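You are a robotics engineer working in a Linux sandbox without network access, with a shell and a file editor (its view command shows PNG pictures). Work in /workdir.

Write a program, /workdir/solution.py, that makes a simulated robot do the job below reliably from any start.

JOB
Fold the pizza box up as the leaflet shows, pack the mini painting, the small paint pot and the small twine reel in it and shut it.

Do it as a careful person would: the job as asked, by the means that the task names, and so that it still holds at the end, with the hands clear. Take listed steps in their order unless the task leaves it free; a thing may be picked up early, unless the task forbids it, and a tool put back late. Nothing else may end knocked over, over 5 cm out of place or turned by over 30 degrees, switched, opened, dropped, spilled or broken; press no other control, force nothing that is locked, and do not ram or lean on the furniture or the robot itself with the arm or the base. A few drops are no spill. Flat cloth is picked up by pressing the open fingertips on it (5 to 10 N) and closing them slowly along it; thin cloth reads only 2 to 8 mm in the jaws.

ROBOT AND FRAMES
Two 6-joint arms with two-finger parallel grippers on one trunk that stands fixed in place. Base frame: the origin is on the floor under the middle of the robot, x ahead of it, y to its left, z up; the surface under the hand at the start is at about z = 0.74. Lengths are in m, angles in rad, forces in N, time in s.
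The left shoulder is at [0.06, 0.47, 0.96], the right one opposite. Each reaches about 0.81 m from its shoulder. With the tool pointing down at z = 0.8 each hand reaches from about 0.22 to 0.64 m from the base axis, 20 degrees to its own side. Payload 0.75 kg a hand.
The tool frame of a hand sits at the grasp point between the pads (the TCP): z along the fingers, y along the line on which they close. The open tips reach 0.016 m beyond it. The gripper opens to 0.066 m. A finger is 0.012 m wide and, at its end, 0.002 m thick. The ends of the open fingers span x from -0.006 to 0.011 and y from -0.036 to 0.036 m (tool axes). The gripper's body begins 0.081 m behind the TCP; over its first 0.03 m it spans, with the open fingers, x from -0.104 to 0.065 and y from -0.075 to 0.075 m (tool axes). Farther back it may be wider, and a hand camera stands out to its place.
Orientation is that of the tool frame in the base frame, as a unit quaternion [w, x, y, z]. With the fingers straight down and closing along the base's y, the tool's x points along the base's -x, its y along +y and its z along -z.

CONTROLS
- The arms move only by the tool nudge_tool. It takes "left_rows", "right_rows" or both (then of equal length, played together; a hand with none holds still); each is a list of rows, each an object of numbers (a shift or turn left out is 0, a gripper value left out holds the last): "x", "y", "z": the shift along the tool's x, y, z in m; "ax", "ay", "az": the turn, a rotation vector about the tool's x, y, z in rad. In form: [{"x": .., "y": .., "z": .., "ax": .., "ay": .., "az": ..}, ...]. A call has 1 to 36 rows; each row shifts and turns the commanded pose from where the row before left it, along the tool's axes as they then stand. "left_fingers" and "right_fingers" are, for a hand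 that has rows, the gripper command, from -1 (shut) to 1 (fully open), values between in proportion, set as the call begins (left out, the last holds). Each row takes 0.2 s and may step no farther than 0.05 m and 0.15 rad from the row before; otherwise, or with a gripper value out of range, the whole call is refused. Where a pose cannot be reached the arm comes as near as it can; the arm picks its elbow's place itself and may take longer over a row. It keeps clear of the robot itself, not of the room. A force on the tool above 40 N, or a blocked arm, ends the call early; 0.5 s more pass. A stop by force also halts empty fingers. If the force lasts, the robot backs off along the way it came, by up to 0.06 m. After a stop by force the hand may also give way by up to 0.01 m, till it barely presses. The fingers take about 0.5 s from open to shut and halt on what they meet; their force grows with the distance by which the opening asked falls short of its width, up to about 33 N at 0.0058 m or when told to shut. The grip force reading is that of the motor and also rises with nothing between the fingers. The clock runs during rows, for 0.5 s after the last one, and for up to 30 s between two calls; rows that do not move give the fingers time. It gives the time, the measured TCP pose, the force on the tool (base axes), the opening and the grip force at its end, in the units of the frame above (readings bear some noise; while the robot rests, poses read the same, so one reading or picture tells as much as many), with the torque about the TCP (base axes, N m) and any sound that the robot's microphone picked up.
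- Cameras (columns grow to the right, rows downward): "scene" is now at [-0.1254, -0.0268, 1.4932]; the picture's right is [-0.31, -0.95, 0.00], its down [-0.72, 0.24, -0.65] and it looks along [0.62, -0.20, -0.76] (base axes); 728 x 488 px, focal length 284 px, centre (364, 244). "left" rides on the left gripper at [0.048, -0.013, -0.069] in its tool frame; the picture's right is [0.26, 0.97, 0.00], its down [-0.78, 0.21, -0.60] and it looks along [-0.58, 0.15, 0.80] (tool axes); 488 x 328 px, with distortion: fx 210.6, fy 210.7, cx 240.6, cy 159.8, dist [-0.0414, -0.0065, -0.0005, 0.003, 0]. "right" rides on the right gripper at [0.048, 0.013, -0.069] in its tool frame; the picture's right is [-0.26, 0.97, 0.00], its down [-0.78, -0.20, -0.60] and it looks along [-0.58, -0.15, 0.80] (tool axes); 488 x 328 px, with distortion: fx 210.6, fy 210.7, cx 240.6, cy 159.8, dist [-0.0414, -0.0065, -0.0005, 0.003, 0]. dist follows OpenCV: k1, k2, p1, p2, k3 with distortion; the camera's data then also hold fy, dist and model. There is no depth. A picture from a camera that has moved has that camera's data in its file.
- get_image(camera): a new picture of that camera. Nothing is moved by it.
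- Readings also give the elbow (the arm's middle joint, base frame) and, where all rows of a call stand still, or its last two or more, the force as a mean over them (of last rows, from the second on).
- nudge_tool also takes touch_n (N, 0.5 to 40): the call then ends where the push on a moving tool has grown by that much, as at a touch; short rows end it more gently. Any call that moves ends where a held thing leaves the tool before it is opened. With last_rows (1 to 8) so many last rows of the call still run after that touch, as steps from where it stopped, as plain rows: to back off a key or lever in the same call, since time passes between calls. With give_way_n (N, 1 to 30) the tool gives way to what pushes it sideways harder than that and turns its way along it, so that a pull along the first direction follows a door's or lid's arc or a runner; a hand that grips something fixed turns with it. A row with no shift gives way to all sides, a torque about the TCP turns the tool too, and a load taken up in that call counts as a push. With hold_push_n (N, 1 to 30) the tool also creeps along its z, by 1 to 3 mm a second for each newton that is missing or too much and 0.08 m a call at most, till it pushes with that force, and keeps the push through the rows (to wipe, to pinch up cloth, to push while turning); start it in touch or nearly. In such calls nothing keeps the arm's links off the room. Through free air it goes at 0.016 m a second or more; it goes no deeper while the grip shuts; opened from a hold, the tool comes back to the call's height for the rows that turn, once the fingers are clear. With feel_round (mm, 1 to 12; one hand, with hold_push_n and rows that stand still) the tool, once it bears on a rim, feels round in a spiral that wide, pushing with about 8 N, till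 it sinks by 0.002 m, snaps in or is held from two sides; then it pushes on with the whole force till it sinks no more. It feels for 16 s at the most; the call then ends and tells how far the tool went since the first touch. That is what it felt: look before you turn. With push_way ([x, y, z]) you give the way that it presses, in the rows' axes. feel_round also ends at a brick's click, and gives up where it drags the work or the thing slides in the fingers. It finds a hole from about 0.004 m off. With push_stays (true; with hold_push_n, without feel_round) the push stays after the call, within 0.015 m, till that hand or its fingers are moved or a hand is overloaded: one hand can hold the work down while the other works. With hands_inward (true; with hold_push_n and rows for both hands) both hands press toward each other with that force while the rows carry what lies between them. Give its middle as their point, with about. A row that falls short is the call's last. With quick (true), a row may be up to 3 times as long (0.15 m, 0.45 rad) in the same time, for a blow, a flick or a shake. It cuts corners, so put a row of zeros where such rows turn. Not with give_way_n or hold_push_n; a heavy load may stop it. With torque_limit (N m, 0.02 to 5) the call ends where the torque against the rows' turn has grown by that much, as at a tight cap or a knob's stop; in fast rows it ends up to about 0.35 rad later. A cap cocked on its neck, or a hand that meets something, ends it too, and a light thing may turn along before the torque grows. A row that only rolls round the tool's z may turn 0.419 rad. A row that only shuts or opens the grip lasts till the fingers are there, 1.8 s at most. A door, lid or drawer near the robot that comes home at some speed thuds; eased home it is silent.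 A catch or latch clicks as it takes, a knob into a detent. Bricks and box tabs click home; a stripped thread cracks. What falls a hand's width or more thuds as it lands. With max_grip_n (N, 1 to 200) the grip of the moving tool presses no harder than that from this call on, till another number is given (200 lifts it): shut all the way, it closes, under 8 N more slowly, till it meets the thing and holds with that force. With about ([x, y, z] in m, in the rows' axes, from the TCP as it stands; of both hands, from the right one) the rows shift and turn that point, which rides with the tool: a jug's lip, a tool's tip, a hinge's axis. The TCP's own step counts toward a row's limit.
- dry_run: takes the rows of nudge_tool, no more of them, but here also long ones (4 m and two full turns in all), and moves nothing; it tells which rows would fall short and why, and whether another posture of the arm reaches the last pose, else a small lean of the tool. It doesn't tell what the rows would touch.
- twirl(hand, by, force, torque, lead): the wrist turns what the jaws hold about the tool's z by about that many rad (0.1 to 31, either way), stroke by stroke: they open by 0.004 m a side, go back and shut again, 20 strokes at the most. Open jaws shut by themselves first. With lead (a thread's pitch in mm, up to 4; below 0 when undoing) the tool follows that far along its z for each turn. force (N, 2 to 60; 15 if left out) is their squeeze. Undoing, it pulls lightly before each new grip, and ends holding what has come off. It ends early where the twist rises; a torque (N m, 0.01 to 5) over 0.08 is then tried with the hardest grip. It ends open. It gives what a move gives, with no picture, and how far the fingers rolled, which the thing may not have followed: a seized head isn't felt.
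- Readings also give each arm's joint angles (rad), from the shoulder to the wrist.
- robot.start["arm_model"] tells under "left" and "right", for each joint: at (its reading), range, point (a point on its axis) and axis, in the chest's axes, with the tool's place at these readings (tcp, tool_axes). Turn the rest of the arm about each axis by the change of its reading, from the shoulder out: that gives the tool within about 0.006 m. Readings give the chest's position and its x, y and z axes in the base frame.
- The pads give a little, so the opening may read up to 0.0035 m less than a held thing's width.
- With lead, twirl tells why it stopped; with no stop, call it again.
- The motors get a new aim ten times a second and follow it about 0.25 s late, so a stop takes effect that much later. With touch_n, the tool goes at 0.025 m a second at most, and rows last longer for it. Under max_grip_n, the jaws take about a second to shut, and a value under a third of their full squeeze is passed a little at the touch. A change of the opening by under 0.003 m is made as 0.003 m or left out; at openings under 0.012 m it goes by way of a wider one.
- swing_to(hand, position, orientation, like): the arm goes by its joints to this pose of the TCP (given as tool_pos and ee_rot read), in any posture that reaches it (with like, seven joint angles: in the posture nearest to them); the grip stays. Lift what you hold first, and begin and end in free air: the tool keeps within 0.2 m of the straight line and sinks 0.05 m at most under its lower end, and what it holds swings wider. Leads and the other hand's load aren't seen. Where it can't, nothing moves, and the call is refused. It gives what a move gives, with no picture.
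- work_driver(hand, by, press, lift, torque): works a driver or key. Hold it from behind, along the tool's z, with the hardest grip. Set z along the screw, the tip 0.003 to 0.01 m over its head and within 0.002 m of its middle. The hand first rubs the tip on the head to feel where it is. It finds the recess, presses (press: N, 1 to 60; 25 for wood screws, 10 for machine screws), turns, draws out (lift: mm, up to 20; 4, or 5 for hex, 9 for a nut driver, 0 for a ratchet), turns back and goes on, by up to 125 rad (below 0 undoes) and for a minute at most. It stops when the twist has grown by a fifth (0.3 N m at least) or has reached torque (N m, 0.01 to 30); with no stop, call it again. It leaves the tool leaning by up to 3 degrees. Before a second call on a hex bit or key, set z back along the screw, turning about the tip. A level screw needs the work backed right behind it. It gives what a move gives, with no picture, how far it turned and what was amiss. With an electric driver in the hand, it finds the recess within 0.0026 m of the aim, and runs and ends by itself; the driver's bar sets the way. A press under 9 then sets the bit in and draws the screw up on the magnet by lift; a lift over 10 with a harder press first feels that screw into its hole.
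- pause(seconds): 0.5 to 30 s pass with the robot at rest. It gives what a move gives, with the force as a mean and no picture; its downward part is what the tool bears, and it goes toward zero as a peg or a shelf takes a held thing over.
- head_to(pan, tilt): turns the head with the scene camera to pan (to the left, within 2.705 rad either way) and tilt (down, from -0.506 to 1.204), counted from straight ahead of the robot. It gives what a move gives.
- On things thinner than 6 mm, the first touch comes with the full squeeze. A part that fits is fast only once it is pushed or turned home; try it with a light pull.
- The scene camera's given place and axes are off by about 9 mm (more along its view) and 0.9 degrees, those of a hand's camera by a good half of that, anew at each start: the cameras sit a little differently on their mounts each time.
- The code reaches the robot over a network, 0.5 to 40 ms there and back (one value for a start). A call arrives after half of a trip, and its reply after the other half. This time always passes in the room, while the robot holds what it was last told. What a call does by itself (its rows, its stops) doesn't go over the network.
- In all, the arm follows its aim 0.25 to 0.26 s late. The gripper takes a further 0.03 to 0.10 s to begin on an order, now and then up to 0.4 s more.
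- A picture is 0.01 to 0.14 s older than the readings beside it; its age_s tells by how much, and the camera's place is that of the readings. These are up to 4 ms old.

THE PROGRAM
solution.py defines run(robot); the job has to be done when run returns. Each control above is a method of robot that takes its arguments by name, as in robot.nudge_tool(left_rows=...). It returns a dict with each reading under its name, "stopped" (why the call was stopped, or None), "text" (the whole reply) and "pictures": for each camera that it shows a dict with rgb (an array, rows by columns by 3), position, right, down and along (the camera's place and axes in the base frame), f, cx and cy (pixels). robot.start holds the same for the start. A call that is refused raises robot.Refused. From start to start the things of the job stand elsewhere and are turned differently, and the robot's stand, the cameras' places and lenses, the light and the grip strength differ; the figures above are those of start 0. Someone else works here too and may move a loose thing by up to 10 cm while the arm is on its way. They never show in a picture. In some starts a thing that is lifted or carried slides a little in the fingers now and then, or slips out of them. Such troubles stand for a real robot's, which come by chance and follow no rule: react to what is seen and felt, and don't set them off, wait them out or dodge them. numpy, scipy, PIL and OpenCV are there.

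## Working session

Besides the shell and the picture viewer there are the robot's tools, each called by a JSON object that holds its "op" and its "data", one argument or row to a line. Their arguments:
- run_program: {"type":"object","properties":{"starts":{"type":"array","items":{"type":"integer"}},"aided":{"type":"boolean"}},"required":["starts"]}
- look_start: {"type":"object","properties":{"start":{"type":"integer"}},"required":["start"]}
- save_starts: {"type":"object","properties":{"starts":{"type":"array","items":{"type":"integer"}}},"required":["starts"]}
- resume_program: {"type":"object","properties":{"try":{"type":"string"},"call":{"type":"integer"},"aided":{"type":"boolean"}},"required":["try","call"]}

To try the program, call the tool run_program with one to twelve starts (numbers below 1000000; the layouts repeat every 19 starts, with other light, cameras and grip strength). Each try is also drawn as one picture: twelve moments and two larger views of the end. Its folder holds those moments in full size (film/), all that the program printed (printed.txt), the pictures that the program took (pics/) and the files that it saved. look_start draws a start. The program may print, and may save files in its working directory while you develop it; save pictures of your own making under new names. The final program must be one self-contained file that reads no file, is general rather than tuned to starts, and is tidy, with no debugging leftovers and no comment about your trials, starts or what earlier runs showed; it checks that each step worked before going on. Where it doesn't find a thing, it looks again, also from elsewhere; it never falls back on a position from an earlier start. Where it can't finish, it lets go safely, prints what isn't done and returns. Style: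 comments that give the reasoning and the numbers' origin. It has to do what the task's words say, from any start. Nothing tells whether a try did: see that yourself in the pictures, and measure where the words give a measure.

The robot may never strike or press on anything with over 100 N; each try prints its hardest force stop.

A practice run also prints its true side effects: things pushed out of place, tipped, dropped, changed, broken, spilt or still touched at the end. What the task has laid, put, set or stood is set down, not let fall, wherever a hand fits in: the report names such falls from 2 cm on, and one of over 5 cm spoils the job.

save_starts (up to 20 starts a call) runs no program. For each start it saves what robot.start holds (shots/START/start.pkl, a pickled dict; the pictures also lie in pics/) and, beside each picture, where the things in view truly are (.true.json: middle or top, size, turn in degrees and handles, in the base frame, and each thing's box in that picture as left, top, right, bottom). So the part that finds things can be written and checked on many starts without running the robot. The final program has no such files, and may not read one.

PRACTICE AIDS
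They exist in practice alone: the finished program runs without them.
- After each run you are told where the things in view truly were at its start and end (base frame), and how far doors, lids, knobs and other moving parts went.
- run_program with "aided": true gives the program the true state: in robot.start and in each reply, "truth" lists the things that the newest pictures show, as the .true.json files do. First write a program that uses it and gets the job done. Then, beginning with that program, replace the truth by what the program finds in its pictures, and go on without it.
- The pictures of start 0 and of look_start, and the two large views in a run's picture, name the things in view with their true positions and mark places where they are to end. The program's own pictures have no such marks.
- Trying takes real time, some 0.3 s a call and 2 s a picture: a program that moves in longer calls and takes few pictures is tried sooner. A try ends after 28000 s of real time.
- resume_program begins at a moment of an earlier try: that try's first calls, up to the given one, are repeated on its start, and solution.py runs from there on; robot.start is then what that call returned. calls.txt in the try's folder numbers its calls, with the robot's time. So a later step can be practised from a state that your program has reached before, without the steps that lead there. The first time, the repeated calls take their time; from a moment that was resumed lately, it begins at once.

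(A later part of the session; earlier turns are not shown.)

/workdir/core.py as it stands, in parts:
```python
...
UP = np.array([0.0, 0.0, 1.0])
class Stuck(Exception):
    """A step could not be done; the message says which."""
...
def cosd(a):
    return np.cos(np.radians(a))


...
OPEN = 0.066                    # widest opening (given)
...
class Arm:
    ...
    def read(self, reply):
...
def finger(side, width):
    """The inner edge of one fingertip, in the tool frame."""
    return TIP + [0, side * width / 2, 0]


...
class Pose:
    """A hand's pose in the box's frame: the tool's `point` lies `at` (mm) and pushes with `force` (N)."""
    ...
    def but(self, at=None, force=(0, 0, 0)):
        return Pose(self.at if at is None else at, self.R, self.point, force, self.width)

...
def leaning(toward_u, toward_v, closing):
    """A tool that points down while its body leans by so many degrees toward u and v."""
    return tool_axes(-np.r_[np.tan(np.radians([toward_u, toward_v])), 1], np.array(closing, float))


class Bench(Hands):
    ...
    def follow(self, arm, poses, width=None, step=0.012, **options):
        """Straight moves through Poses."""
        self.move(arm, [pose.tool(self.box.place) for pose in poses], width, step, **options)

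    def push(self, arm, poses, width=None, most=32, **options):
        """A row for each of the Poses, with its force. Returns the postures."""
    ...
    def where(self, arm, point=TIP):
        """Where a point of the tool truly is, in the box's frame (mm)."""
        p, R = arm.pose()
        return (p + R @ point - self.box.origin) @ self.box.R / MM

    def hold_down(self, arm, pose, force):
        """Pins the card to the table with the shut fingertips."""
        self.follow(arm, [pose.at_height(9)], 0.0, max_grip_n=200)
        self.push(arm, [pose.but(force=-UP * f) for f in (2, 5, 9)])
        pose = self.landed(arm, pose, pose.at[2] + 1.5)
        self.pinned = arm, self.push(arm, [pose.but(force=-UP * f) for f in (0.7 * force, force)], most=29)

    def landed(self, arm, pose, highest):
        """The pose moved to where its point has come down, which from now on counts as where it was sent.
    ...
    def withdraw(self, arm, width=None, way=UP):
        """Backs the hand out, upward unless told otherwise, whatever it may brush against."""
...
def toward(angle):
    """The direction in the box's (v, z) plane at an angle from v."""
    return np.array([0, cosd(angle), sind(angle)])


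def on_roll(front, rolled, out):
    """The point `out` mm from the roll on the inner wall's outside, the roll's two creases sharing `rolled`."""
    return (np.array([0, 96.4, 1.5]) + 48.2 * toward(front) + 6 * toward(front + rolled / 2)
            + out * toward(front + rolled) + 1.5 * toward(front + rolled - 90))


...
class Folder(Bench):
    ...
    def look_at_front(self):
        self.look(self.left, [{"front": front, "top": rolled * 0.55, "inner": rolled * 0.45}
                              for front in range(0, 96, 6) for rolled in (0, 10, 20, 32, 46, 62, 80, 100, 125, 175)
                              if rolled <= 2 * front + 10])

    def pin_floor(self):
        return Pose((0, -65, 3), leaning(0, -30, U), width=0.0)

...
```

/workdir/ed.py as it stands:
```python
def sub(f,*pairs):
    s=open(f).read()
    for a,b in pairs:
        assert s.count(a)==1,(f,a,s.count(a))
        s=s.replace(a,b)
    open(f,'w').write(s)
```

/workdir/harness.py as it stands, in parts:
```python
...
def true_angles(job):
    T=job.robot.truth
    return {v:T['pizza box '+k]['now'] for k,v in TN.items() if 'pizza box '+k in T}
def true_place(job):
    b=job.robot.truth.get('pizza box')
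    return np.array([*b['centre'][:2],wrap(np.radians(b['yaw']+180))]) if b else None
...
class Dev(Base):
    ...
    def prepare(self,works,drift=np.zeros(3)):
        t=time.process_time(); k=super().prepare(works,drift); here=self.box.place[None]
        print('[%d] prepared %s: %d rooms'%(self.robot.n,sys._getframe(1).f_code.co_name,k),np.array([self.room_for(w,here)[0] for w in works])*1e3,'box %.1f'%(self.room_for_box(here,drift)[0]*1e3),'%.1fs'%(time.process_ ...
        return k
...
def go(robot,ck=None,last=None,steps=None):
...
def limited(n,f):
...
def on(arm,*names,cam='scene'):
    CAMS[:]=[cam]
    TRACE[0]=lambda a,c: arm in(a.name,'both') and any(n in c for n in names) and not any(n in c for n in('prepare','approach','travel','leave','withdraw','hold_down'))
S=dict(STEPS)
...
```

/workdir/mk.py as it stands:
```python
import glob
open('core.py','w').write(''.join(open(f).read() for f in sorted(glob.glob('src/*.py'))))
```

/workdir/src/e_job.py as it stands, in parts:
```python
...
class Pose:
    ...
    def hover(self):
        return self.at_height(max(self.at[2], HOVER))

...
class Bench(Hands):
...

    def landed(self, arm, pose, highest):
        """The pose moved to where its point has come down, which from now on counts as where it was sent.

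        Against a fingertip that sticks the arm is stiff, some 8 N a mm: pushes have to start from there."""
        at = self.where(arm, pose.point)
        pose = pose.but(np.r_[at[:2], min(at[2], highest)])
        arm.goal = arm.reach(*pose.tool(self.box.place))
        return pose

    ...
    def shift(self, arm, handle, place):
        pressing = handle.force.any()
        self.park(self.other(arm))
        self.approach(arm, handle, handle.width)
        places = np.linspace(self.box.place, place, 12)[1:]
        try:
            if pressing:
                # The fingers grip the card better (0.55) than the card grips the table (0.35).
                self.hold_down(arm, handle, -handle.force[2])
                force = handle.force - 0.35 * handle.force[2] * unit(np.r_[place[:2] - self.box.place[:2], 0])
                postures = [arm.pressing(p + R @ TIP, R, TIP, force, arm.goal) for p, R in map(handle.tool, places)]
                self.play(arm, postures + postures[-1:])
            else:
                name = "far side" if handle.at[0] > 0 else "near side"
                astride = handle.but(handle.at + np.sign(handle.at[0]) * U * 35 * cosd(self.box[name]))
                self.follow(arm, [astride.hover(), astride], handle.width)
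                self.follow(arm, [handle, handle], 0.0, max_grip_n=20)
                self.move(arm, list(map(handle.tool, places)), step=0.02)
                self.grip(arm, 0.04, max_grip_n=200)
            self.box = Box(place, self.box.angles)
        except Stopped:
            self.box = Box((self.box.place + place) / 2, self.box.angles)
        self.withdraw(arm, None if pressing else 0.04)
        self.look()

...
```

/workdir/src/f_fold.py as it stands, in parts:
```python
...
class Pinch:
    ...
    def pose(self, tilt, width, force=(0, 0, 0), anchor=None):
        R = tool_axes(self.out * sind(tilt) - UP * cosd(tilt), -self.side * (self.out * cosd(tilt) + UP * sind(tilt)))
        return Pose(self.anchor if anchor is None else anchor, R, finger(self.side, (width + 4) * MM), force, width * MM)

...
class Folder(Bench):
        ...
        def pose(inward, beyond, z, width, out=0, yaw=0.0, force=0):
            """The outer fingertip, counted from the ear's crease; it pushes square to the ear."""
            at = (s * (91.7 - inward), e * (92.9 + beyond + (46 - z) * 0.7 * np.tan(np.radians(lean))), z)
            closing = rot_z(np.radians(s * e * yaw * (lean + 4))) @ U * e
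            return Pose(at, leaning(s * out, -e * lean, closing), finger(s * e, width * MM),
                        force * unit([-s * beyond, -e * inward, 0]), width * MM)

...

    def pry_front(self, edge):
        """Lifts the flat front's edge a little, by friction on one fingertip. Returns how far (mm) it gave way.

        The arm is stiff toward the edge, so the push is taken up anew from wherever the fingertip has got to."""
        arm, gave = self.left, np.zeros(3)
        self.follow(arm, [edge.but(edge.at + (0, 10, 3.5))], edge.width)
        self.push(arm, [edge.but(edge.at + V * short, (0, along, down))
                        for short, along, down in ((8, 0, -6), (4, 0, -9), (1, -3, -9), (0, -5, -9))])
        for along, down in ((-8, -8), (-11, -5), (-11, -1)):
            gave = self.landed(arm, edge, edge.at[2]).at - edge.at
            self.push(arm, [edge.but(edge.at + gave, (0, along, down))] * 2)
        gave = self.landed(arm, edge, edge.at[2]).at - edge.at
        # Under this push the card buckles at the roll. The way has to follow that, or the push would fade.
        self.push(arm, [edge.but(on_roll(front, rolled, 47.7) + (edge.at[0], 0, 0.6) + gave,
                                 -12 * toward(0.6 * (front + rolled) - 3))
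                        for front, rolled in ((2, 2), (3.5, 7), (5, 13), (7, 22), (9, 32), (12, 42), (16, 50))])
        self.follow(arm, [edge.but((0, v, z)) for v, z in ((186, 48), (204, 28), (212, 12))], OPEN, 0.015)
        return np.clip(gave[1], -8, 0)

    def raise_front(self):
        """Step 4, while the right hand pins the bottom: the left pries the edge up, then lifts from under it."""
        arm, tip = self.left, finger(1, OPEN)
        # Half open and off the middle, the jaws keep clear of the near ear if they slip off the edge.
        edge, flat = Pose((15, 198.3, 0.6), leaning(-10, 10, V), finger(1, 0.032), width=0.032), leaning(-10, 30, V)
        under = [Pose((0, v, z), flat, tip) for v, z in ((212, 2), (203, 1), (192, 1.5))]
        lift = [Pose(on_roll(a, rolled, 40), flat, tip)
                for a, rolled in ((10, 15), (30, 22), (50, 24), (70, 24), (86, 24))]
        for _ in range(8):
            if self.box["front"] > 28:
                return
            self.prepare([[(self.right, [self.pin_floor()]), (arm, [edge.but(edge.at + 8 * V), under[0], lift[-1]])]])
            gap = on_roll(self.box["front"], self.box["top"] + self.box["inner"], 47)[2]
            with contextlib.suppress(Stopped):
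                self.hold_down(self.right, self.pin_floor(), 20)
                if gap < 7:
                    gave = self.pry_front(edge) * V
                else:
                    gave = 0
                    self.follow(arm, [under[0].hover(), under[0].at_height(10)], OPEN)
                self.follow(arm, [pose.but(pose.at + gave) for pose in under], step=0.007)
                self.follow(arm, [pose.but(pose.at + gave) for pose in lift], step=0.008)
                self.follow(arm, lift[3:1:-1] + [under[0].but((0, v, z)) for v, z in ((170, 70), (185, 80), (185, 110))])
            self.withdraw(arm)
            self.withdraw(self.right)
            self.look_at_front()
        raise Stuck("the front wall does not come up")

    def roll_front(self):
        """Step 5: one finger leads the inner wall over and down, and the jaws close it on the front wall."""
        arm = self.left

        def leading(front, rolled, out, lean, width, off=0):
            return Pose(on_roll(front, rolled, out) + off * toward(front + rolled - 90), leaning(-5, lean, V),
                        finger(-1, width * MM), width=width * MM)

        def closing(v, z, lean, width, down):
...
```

```bash
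cd /workdir; cut -c1-180 runs/114_start17/log.txt | grep -v "look [r-]\|prepared"; grep "CHECKPOINT \(e4\|fw\)" runs/111_start1[35]/log.txt
```

```text
from 111_start17/ck_e4
[392] shift r clamp [-91.6   0.   28. ] from [ 466. -172.   -3.] to [ 448. -124.   -4.]
[410] look l  | at [ 449. -126.   -4.] err [ 0.9  1.3 -0. ] play 1 share 0.93 0.3s
  [415] pry_front:1641 l [ 12. 208.   2.] [ 11. 176.   7.] miss [-3. -1. -2.] w32 F [ 1. -1.  2.] g0 |  box [-2. -1. -1.] z0
  [417] pry_front:1642 l [ 13. 201.   1.] [ 12. 168.   6.] miss [-2.  2.  1.] w33 F [-8. 13. 14.] g3 |  box [-2. -1. -1.] z0
  [419] pry_front:1646 l [ 14. 197.   2.] [ 13. 164.   7.] miss [ 1. -4.  1.] w33 F [ 4.  7. 10.] g4 |  box [-2. -1. -1.] z0
  [421] pry_front:1646 l [ 15. 197.   2.] [ 14. 163.   8.] miss [ 1. -1.  1.] w34 F [-6. 20.  7.] g6 |  box [-2. -2. -1.] z0
  [423] pry_front:1646 l [ 16. 196.   2.] [ 15. 162.   8.] miss [ 0. -1.  1.] w34 F [-9. 21.  4.] g7 |  box [-2. -3. -1.] z0
  [425] pry_front:1649 l [-22. 122.  58.] [-25.  91.  64.] miss [-39. -41.  -4.] w32 F [-8. 10.  2.] g0 | nS=80.7 box [-1. -4. -1.] z0
  [427] pry_front:1652 l [ -1. 228.   8.] [ -2. 163.  19.] miss [-1. -0. -1.] w66 F [ 2. -1.  4.] g0 |  box [-1. -4. -1.] z0
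[435] look l F=-0 T=-1 I=1 | at [ 452. -128.   -5.] err [ 1.6  1.2 -0.5] play 1 share 0.94 1.3s
[442] look l  | at [ 452. -128.   -5.] err [ 1.7  1.4 -0.6] play 1 share 0.93 0.3s
  [447] pry_front:1641 l [ 11. 207.   4.] [ 10. 176.  10.] miss [-4. -1.  0.] w32 F [ 1. -2.  3.] g0 |  box [-3. -1.  0.] z0
  [449] pry_front:1642 l [ 12. 200.   1.] [ 11. 168.   7.] miss [-3.  1.  1.] w33 F [-8. 14. 14.] g4 |  box [-3. -1.  0.] z0
  [451] pry_front:1646 l [ 12. 197.   1.] [ 11. 164.   7.] miss [ 0. -4.  1.] w34 F [ 7.  5. 10.] g4 |  box [-3. -2.  0.] z0
  [453] pry_front:1646 l [ 12. 196.   1.] [ 11. 163.   7.] miss [ 0. -1.  1.] w34 F [-9. 23.  6.] g7 |  box [-3. -2.  0.] z0
  [455] pry_front:1646 l [ 13. 196.   2.] [ 12. 162.   7.] miss [ 1. -1.  1.] w34 F [-8. 23.  2.] g8 |  box [-3. -3.  0.] z0
  [457] pry_front:1649 l [-25. 122.  57.] [-28.  91.  63.] miss [-39. -42.  -5.] w32 F [-10.  11.  -0.] g0 | nS=78.8 box [-2. -3.  0.] z0
  [459] pry_front:1652 l [ -2. 228.   8.] [ -4. 163.  19.] miss [-2. -0. -1.] w66 F [ 1. -1.  3.] g0 |  box [-2. -3.  0.] z0
[467] look l F=-1 T=1 I=2 | at [ 453. -130.   -5.] err [ 1.1  0.8 -0.8] play 1 share 0.93 1.3s
[474] look l  | at [ 453. -130.   -5.] err [ 1.2  0.9 -0.8] play 2 share 0.92 0.3s
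  [479] pry_front:1641 l [ 13. 208.   3.] [ 12. 176.   8.] miss [-2. -0. -1.] w32 F [-1. -1.  3.] g0 |  box [-3. -2.  0.] z0
  [481] pry_front:1642 l [ 13. 201.   1.] [ 12. 168.   6.] miss [-1.  2.  0.] w33 F [-9. 16. 15.] g2 |  box [-3. -2.  0.] z0
  [483] pry_front:1646 l [ 13. 196.   1.] [ 12. 164.   7.] miss [-1. -4.  1.] w33 F [5. 7. 8.] g4 |  box [-3. -2.  0.] z0
  [485] pry_front:1646 l [ 13. 196.   1.] [ 12. 162.   7.] miss [ 0. -1.  1.] w34 F [-9. 23.  9.] g7 |  box [-3. -2.  0.] z0
  [487] pry_front:1646 l [ 14. 195.   2.] [ 13. 161.   8.] miss [ 1. -1.  1.] w34 F [-2. 18.  3.] g7 |  box [-2. -3.  0.] z0
  [489] pry_front:1649 l [ -9. 138.  57.] [-12. 106.  63.] miss [-24. -26.  -5.] w33 F [-9. 15.  2.] g2 | F=39.3 T=28.8 I=14.7 box [-2. -4. -1.] z0
  [491] pry_front:1652 l [ -3. 227.   8.] [ -5. 162.  20.] miss [-3. -2. -1.] w66 F [ 1. -2.  4.] g0 | F=8.2 T=10.8 I=5.4 box [-2. -4. -1.] z0
[499] look l F=35 T=13 I=10(+4) | at [ 455. -132.   -5.] err [ 1.   0.6 -1. ] play 1 share 0.92 1.4s
CHECKPOINT rf call 499 t=714 real 77 cpu 11
[500] end fS=76 nS=79 fFE=90 nFE=90 fBE=92 nBE=92 F=37 T=13 I=6 [ 452. -133.   -5.]
runs/111_start13/log.txt:CHECKPOINT e4 call 329 t=496 real 325 cpu 33
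runs/111_start13/log.txt:CHECKPOINT fw call 620 t=885 real 573 cpu 58
runs/111_start15/log.txt:CHECKPOINT e4 call 413 t=619 real 398 cpu 42
runs/111_start15/log.txt:CHECKPOINT fw call 654 t=946 real 597 cpu 62
```

```bash
cd /workdir; cat > solution.py <<'E'
import sys; sys.path.insert(0,'/workdir')
from harness import *
def test(j):
    arm=j.left
    for over,F,lean in [(1.5,12,10),(1.5,12,10),(3,12,10),(3,12,10),(1.5,9,10),(1.5,9,10),(0,12,10),(2,12,3),(2,12,3)]:
        W=0.032; tip=finger(1,W); edge=Pose((15,198.3,0.6),leaning(-10,lean,V),tip,width=W)
        j.prepare([[(j.right,[j.pin_floor()]),(arm,[edge.but((15,206,0.6))])]])
        print('---',over,F,lean)
        def tr(tag):
            t=j.where(arm,tip); L=j.robot.last; j.robot.get_image(camera='left'); a=true_angles(j)
            print('  ',tag,t,'F',np.round(j.box.R.T@np.array(L['left_contact_force'])),'g',L['left_grip_force'],'F %.1f T %.1f I %.1f'%(a['front'],a['top'],a['inner']),'edge',on_roll(a['front'],a['top']+a['inner'],47.7)[1:],'box',((true_place(j)[:2]-j.box.place[:2])@j.box.R[:2,:2]*1e3))
        try:
            j.hold_down(j.right,j.pin_floor(),20)
            j.follow(arm,[edge.but(edge.at+(0,10,3.5))],W)
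            j.push(arm,[edge.but(edge.at+V*short,(0,along,down)) for short,along,down in ((8,0,-6),(4,0,-9),(1,-3,-9),(0,-5,-9))])
            for along,down in ((-8,-8),(-F,-4)):
                gave=j.landed(arm,edge,edge.at[2]).at-edge.at
                j.push(arm,[edge.but(edge.at+gave,(0,along,down))]*2)
            tr('pushed')
            gave=j.landed(arm,edge,edge.at[2]).at-edge.at
            j.push(arm,[edge.but(on_roll(f,r,47.7)+(15,-over*k,0.6)+gave,-F*toward(0.6*(f+r)-3)) for k,(f,r) in enumerate(((2,2),(3.5,6)),1)]); tr('up')
            j.follow(arm,[edge.but((15,v,z)) for v,z in ((204,18),(212,10))],step=0.015)
        except Stopped: pass
        j.withdraw(arm); j.withdraw(j.right); j.look_at_front()
def run(robot):
    go(robot,steps=[('e4',None),('rf',test)])
E
```

```text
(no output)
```

{"op": "resume_program", "data": {
  "try": "111_start17",
  "call": 392,
  "aided": true
}}

```text
start 17: the program ran to its end; ended at 804 s after 219 calls; force stops 0; side effects: none; picture: runs/115_start17/film.png
truly, at the start (base frame, m): pizza box middle [0.311, -0.056, 0.741], turned 167.0 degrees; mini painting middle [0.482, 0.257, 0.752], turned -97.0 degrees; pizza box inside top [0.311, -0.058, 0.743], turned 167.0 degrees; small paint pot middle [0.393, 0.267, 0.754], turned -97.0 degrees; small twine reel middle [0.315, 0.277, 0.754], turned -97.0 degrees; pizza box right side middle [0.198, -0.031, 0.741], turned to 0.0 degrees (shut 90.0, open 0.0); pizza box front wall middle [0.338, 0.062, 0.741], turned to -0.0 degrees (shut 90.0, open 0.0); pizza box wall top middle [0.344, 0.088, 0.741], turned to -0.0 degrees (shut 90.0, open 0.0); pizza box right front ear middle [0.225, 0.089, 0.741], turned to -0.0 degrees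 (shut 90.0, open 0.0); pizza box inner wall middle [0.349, 0.115, 0.741], turned to 0.0 degrees (shut 90.0, open 0.0); pizza box left side middle [0.424, -0.082, 0.741], turned to 0.0 degrees (shut 90.0, open 0.0); pizza box back wall middle [0.284, -0.174, 0.741], turned to -0.0 degrees (shut 90.0, open 0.0); pizza box right back ear middle [0.172, -0.148, 0.741], turned to 0.0 degrees (shut 90.0, open 0.0); pizza box left front ear middle [0.451, 0.038, 0.741], turned to -0.0 degrees (shut 90.0, open 0.0); kit tray middle [0.403, 0.266, 0.745], turned -97.0 degrees; pizza box left back ear middle [0.397, -0.199, 0.741], turned to 0.0 degrees (shut 90.0, open 0.0)
truly, at the end (base frame, m): pizza box middle [0.447, -0.162, 0.741], turned 176.0 degrees; mini painting middle [0.482, 0.257, 0.752], turned -97.0 degrees; pizza box inside top [0.446, -0.163, 0.743], turned 176.0 degrees; small paint pot middle [0.393, 0.267, 0.754], turned -97.0 degrees; small twine reel middle [0.315, 0.277, 0.754], turned -97.0 degrees; pizza box left back ear middle [0.511, -0.259, 0.771], turned to 92.3 degrees (shut 90.0, open 0.0); pizza box right back ear middle [0.372, -0.249, 0.769], turned to 91.6 degrees (shut 90.0, open 0.0); pizza box inner wall middle [0.459, 0.013, 0.743], turned to 0.9 degrees (shut 90.0, open 0.0); pizza box back wall middle [0.438, -0.282, 0.742], turned to 0.2 degrees (shut 90.0, open 0.0); pizza box wall top middle [0.457, -0.014, 0.742], turned to 0.7 degrees (shut 90.0, open 0.0); pizza box front wall middle [0.455, -0.041, 0.742], turned to 0.2 degrees (shut 90.0, open 0.0); pizza box left front ear middle [0.522, -0.073, 0.772], turned to 89.7 degrees (shut 90.0, open 0.0); pizza box right side middle [0.352, -0.155, 0.765], turned to 81.7 degrees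 (shut 90.0, open 0.0); pizza box left side middle [0.544, -0.169, 0.765], turned to 76.2 degrees (shut 90.0, open 0.0); pizza box right front ear middle [0.387, -0.064, 0.769], turned to 90.0 degrees (shut 90.0, open 0.0); pizza box lid middle [0.43, -0.397, 0.742], turned to -0.2 degrees (shut 90.0, open 0.0)
truly, parts that move: pizza box right side turns from 90 (shut) to 0 (open) degrees: 0 at the start, 0 to 89.5 on the way, 81.7 at the end; pizza box front wall turns from 90 (shut) to 0 (open) degrees: -0 at the start, -0 to 3.3 on the way, 0.2 at the end; pizza box wall top turns from 90 (shut) to 0 (open) degrees: -0 at the start, -0.2 to 10 on the way, 0.7 at the end; pizza box right front ear turns from 90 (shut) to 0 (open) degrees: -0 at the start, -0 to 96.5 on the way, 90 at the end; pizza box inner wall turns from 90 (shut) to 0 (open) degrees: 0 at the start, 0 to 10.1 on the way, 0.9 at the end; pizza box left side turns from 90 (shut) to 0 (open) degrees: 0 at the start, 0 to 76.2 on the way, 76.2 at the end; pizza box back wall turns from 90 (shut) to 0 (open) degrees: -0 at the start, -0 to 0.3 on the way, 0.2 at the end; pizza box right back ear turns from 90 (shut) to 0 (open) degrees: 0 at the start, 0 to 91.8 on the way, 91.6 at the end
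CHECKPOINT rf call 610 t=803 real 133 cpu 22
[611] end fS=76 nS=82 fFE=90 nFE=90 fBE=92 nBE=92 [ 447. -162.   -4.]
```

```bash
cd /workdir; cut -c1-180 runs/115_start17/log.txt | grep -v "look\|prepared"
```

```text
from 111_start17/ck_e4
--- 1.5 12 10
   pushed [ 18.  195.1   1.5] F [-11.  24.   6.] g 6.9 F 0.2 T -0.1 I 0.1 edge [198.3   0.4] box [-1.8 -2.4]
   up [-33.2 124.9  23.4] F [-7.  7. -1.] g 0.0 F 0.5 T 0.0 I 0.0 edge [198.3   0.9] box [-0.7 -3.3]
[415] shift r clamp [-91.6   0.   28. ] from [ 468. -173.   -4.] to [ 424. -148.    0.]
--- 1.5 12 10
   pushed [ 14.1 196.    1.2] F [-0. 18.  5.] g 7.7 F 0.3 T 0.0 I 0.0 edge [198.3   0.5] box [-1.6 -1. ]
   up [ 13.6 195.5   3.2] F [-0. 17. -4.] g 7.8 F 0.3 T 0.0 I 0.0 edge [198.3   0.5] box [-1.6 -1. ]
--- 3 12 10
   pushed [ 14.7 195.6   1.3] F [-5. 23.  5.] g 7.3 F 0.2 T 0.0 I 0.1 edge [198.3   0.4] box [-1.6 -1.1]
   up [ 18.5 192.1   9.7] F [-3. 23. -2.] g 9.1 F 2.8 T 2.4 I 2.0 edge [198.    8.9] box [ 0.4 -4.1]
--- 3 12 10
   pushed [ 14.4 193.6   1.5] F [-9. 27. 11.] g 8.7 F 0.7 T 1.1 I 1.0 edge [198.3   3.1] box [-2.1 -2.4]
   up [ 20.6 187.9  13.5] F [-4. 23.  1.] g 8.9 F 2.9 T 5.9 I 5.6 edge [197.   15.3] box [ 2.  -6.4]
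--- 1.5 9 10
   pushed [ 11.6 196.1   1.5] F [-3. 15.  6.] g 6.0 F 0.5 T 0.9 I 1.0 edge [198.3   2.6] box [-2.5 -1.4]
   up [ 13.3 194.6   8.4] F [-4. 16. -2.] g 6.4 F 3.3 T 2.4 I 1.9 edge [198.    9.7] box [-1.5 -1.4]
--- 1.5 9 10
   pushed [ 11.2 195.7   1.5] F [3. 9. 6.] g 6.4 F 0.2 T 1.0 I 1.0 edge [198.3   2.1] box [-1.8 -0.8]
   up [ 11.6 195.3   5.9] F [-1. 14. -4.] g 6.7 F 2.6 T 1.1 I 1.0 edge [198.2   6.5] box [-1.8 -0.8]
--- 0 12 10
   pushed [ 13.1 195.2   1.5] F [-10.  27.   9.] g 8.2 F 0.3 T 1.0 I 1.0 edge [198.3   2.3] box [-2. -1.]
   up [ 14.1 194.8   4.6] F [ 0. 17. -4.] g 8.2 F 2.0 T 1.1 I 1.0 edge [198.2   5.4] box [-0.9 -2. ]
--- 2 12 3
   pushed [ 16.4 194.9   2.3] F [-7. 24.  5.] g 7.4 F -0.0 T -0.1 I 0.1 edge [198.3   0. ] box [-1.7 -2.1]
   up [ 23.2 187.7  19.1] F [-7. 24.  2.] g 8.3 F -0.0 T 10.0 I 10.1 edge [195.8  17.5] box [ 2.5 -5.9]
--- 2 12 3
   pushed [ 16.6 196.    2.2] F [-4. 18.  4.] g 5.7 F -0.0 T -0.1 I 0.3 edge [198.3   0.2] box [-1.9 -0.9]
   up [ 19.5 194.2  11.3] F [ 6.  7. -4.] g 6.8 F 1.8 T 3.6 I 3.3 edge [197.9   9.3] box [-0.8 -2.9]
CHECKPOINT rf call 610 t=803 real 133 cpu 22
[611] end fS=76 nS=82 fFE=90 nFE=90 fBE=92 nBE=92 [ 447. -162.   -4.]
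```

```bash
cd /workdir; cp src/f_fold.py old/f_fold_115.py; python3 - <<'E'
from ed import sub
s=open('src/f_fold.py').read()
a=s.index("    def pry_front(self, edge):"); b=s.index("    def roll_front(self):")
new='''    def raise_front(self):
        """Step 4. The right hand tips the box up by a side wall, so that a finger of the left gets under the front."""
        right, left = self.right, self.left

        def finger_at(u, points):
            return [Pose((u, v, z), leaning(-10, 30, V), finger(1, OPEN)) for _, v, z in points]

        under = [(0, 215, 10), (0, 204, 3), (0, 191, 3), on_roll(10, 15, 40)]
        lift = [on_roll(front, 24, 40) for front in (30, 50, 70, 80)]
        away = lift[2:0:-1] + [(0, 170, 70), (0, 185, 80), (0, 185, 110)]
        clamps = [Pose((s * 91.6, -25, 28), leaning(0, -25, closing), width=0.045) for s in (-1, 1) for closing in (U, -U)]
        for _ in range(6):
            if self.box["front"] > 28:
                return
            # Close to the wall that is held, the finger does not tip the box over.
            clamp = clamps[self.prepare([[(right, [clamp]), (left, finger_at(0.7 * clamp.at[0], [under[0], under[2], lift[-1]]))]
                                         for clamp in clamps])]
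            u = 0.7 * clamp.at[0]
            with contextlib.suppress(Stopped):
                self.clamp(right, clamp, 26)
                self.follow(right, [clamp.but(clamp.at + 22 * UP)] * 2, step=0.008)
                self.follow(left, finger_at(u, under), OPEN, 0.007)
                self.follow(right, [clamp] * 2, step=0.008)
                self.follow(left, finger_at(u, lift), step=0.008)
                self.follow(left, finger_at(u, away))
            self.withdraw(left)
            self.withdraw(right, 0.04)
            self.look_at_front()
        raise Stuck("the front wall does not come up")

'''
open('src/f_fold.py','w').write(s[:a]+new+s[b:])
sub('src/e_job.py',
("""                name = "far side" if handle.at[0] > 0 else "near side"
                astride = handle.but(handle.at + np.sign(handle.at[0]) * U * 35 * cosd(self.box[name]))
                self.follow(arm, [astride.hover(), astride], handle.width)
                self.follow(arm, [handle, handle], 0.0, max_grip_n=20)
""","""                self.clamp(arm, handle, 20)
"""),
("""    def landed(self""","""    def clamp(self, arm, pose, force):
        \"\"\"Takes a side wall, which may lean outward, between the pads and stands it upright.\"\"\"
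        name = "far side" if pose.at[0] > 0 else "near side"
        astride = pose.but(pose.at + np.sign(pose.at[0]) * U * 35 * cosd(self.box[name]))
        self.follow(arm, [astride.hover(), astride], pose.width)
        self.follow(arm, [pose, pose], 0.0, max_grip_n=force)

    def landed(self"""))
E
python3 mk.py; cat > solution.py <<'E'
import sys; sys.path.insert(0,'/workdir')
from harness import *
def run(robot):
    on('both','raise_front',cam='scene')
    go(robot,steps=[('e4',None),('rf',limited(2,S['rf']))])
E
```

```text
(no output)
```

{"op": "resume_program", "data": {
  "try": "111_start17",
  "call": 392,
  "aided": true
}}

```text
start 17: the program ran to its end; ended at 618 s after 27 calls; force stops 0; side effects: none; picture: runs/116_start17/film.png
truly, at the start (base frame, m): pizza box middle [0.311, -0.056, 0.741], turned 167.0 degrees; mini painting middle [0.482, 0.257, 0.752], turned -97.0 degrees; pizza box inside top [0.311, -0.058, 0.743], turned 167.0 degrees; small paint pot middle [0.393, 0.267, 0.754], turned -97.0 degrees; small twine reel middle [0.315, 0.277, 0.754], turned -97.0 degrees; pizza box right side middle [0.198, -0.031, 0.741], turned to 0.0 degrees (shut 90.0, open 0.0); pizza box front wall middle [0.338, 0.062, 0.741], turned to -0.0 degrees (shut 90.0, open 0.0); pizza box wall top middle [0.344, 0.088, 0.741], turned to -0.0 degrees (shut 90.0, open 0.0); pizza box right front ear middle [0.225, 0.089, 0.741], turned to -0.0 degrees (shut 90.0, open 0.0); pizza box inner wall middle [0.349, 0.115, 0.741], turned to 0.0 degrees (shut 90.0, open 0.0); pizza box left side middle [0.424, -0.082, 0.741], turned to 0.0 degrees (shut 90.0, open 0.0); pizza box back wall middle [0.284, -0.174, 0.741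], turned to -0.0 degrees (shut 90.0, open 0.0); pizza box right back ear middle [0.172, -0.148, 0.741], turned to 0.0 degrees (shut 90.0, open 0.0); pizza box left front ear middle [0.451, 0.038, 0.741], turned to -0.0 degrees (shut 90.0, open 0.0); kit tray middle [0.403, 0.266, 0.745], turned -97.0 degrees; pizza box left back ear middle [0.397, -0.199, 0.741], turned to 0.0 degrees (shut 90.0, open 0.0)
truly, at the end (base frame, m): pizza box middle [0.466, -0.177, 0.741], turned 175.0 degrees; mini painting middle [0.482, 0.257, 0.752], turned -97.0 degrees; pizza box inside top [0.466, -0.178, 0.743], turned 175.0 degrees; small paint pot middle [0.393, 0.267, 0.754], turned -97.0 degrees; small twine reel middle [0.315, 0.277, 0.754], turned -97.0 degrees; pizza box right side middle [0.372, -0.169, 0.765], turned to 82.0 degrees (shut 90.0, open 0.0); pizza box right back ear middle [0.391, -0.263, 0.769], turned to 91.8 degrees (shut 90.0, open 0.0); pizza box inner wall middle [0.479, -0.019, 0.79], turned to 1.4 degrees (shut 90.0, open 0.0); pizza box wall top middle [0.477, -0.04, 0.773], turned to 1.4 degrees (shut 90.0, open 0.0); pizza box right front ear middle [0.408, -0.079, 0.769], turned to 90.4 degrees (shut 90.0, open 0.0); pizza box back wall middle [0.456, -0.297, 0.742], turned to 0.0 degrees (shut 90.0, open 0.0); pizza box front wall middle [0.475, -0.061, 0.756], turned to 37.4 degrees (shut 90.0, open 0.0); pizza box left back ear middle [0.529, -0.274, 0.771], turned to 92.4 degrees (shut 90.0, open 0.0); pizza box left front ear middle [0.542, -0.089, 0.772], turned to 89.9 degrees (shut 90.0, open 0.0); pizza box left side middle [0.563, -0.185, 0.765], turned to 76.2 degrees (shut 90.0, open 0.0); pizza box right lid wing middle [0.341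, -0.407, 0.742], turned to 0.1 degrees (shut 90.0, open 0.0)
truly, parts that move: pizza box right side turns from 90 (shut) to 0 (open) degrees: 0 at the start, 0 to 90.4 on the way, 82 at the end; pizza box front wall turns from 90 (shut) to 0 (open) degrees: -0 at the start, -0 to 80.2 on the way, 37.4 at the end; pizza box wall top turns from 90 (shut) to 0 (open) degrees: -0 at the start, -0.1 to 7.6 on the way, 1.4 at the end; pizza box right front ear turns from 90 (shut) to 0 (open) degrees: -0 at the start, -0 to 90.4 on the way, 90.4 at the end; pizza box inner wall turns from 90 (shut) to 0 (open) degrees: 0 at the start, 0 to 6.6 on the way, 1.4 at the end; pizza box left side turns from 90 (shut) to 0 (open) degrees: 0 at the start, 0 to 76.2 on the way, 76.2 at the end; pizza box back wall turns from 90 (shut) to 0 (open) degrees: -0 at the start, -0.1 to 0.5 on the way, 0 at the end; pizza box right back ear turns from 90 (shut) to 0 (open) degrees: 0 at the start, 0 to 91.8 on the way, 91.8 at the end
CHECKPOINT rf call 418 t=616 real 19 cpu 3
[419] end fS=76 nS=82 fFE=90 nFE=90 fBE=92 nBE=92 F=37 T=1 I=1 [ 466. -177.   -5.]
```

```bash
cd /workdir; cut -c1-200 runs/116_start17/log.txt
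```

```text
from 111_start17/ck_e4
[395] look r  | at [ 466. -172.   -4.] err [ 0.8  0.6 -0.2] play 1 share 0.95 0.3s
[399] look l  | at [ 466. -172.   -4.] err [ 0.6  0.6 -0.1] play 1 share 0.93 0.3s
[400] prepared raise_front: 0 rooms [ 15.7  15.7 -34.6 -34.6] box 7.4 0.7s
  [401] clamp:1254 r [-78. -25.  28.] [-123.  -25.   28.] miss [ 0. -0. -0.] w45 F [2. 1. 3.] g0 |  box [-3. -1. -0.] z1
  [403] clamp:1255 r [-90. -26.  27.] [-93. -26.  27.] miss [ 0. -1. -1.] w2 F [-5. -4.  4.] g16 | nS=90.4 box [-2. -2. -0.] z1
  [405] raise_front:1660 r [-90. -26.  48.] [-92. -26.  48.] miss [ 1. -1. -2.] w2 F [-0. -0. -6.] g31 | nS=84.8 box [-2. -2. -0.] z13
  [407] raise_front:1661 l [-63. 191.  21.] [-69. 133.  53.] miss [ 1.  4. -6.] w66 F [ 2. -0. -7.] g1 | F=5.9 T=2.7 I=2.2 box [-1. -1. -0.] z14
  [409] raise_front:1662 r [-88. -27.  28.] [-90. -27.  28.] miss [ 2. -2.  0.] w2 F [2. 0. 3.] g31 | nS=89.5 F=10.7 T=5.4 I=4.5 box [ 0. -2. -0.] z2
  [411] raise_front:1663 l [-60. 101.  92.] [-65.  44. 124.] miss [ 5.  4. -2.] w66 F [-10.  14.   0.] g0 | F=80.2 T=7.6 I=6.6 box [ 2. -5. -1.] z1
  [413] raise_front:1664 l [-65. 185. 107.] [-70. 128. 138.] miss [-0.  0. -3.] w66 F [ 1. -0. -4.] g0 | F=37.4 T=1.4 I=1.4 box [ 1. -5. -1.] z1
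[418] look l nS=80 F=36 T=3 I=2 | at [ 469. -175.   -4.] err [ 1.3  1.2 -0. ] play 1 share 0.88 1.2s
CHECKPOINT rf call 418 t=616 real 19 cpu 3
[419] end fS=76 nS=82 fFE=90 nFE=90 fBE=92 nBE=92 F=37 T=1 I=1 [ 466. -177.   -5.]
```

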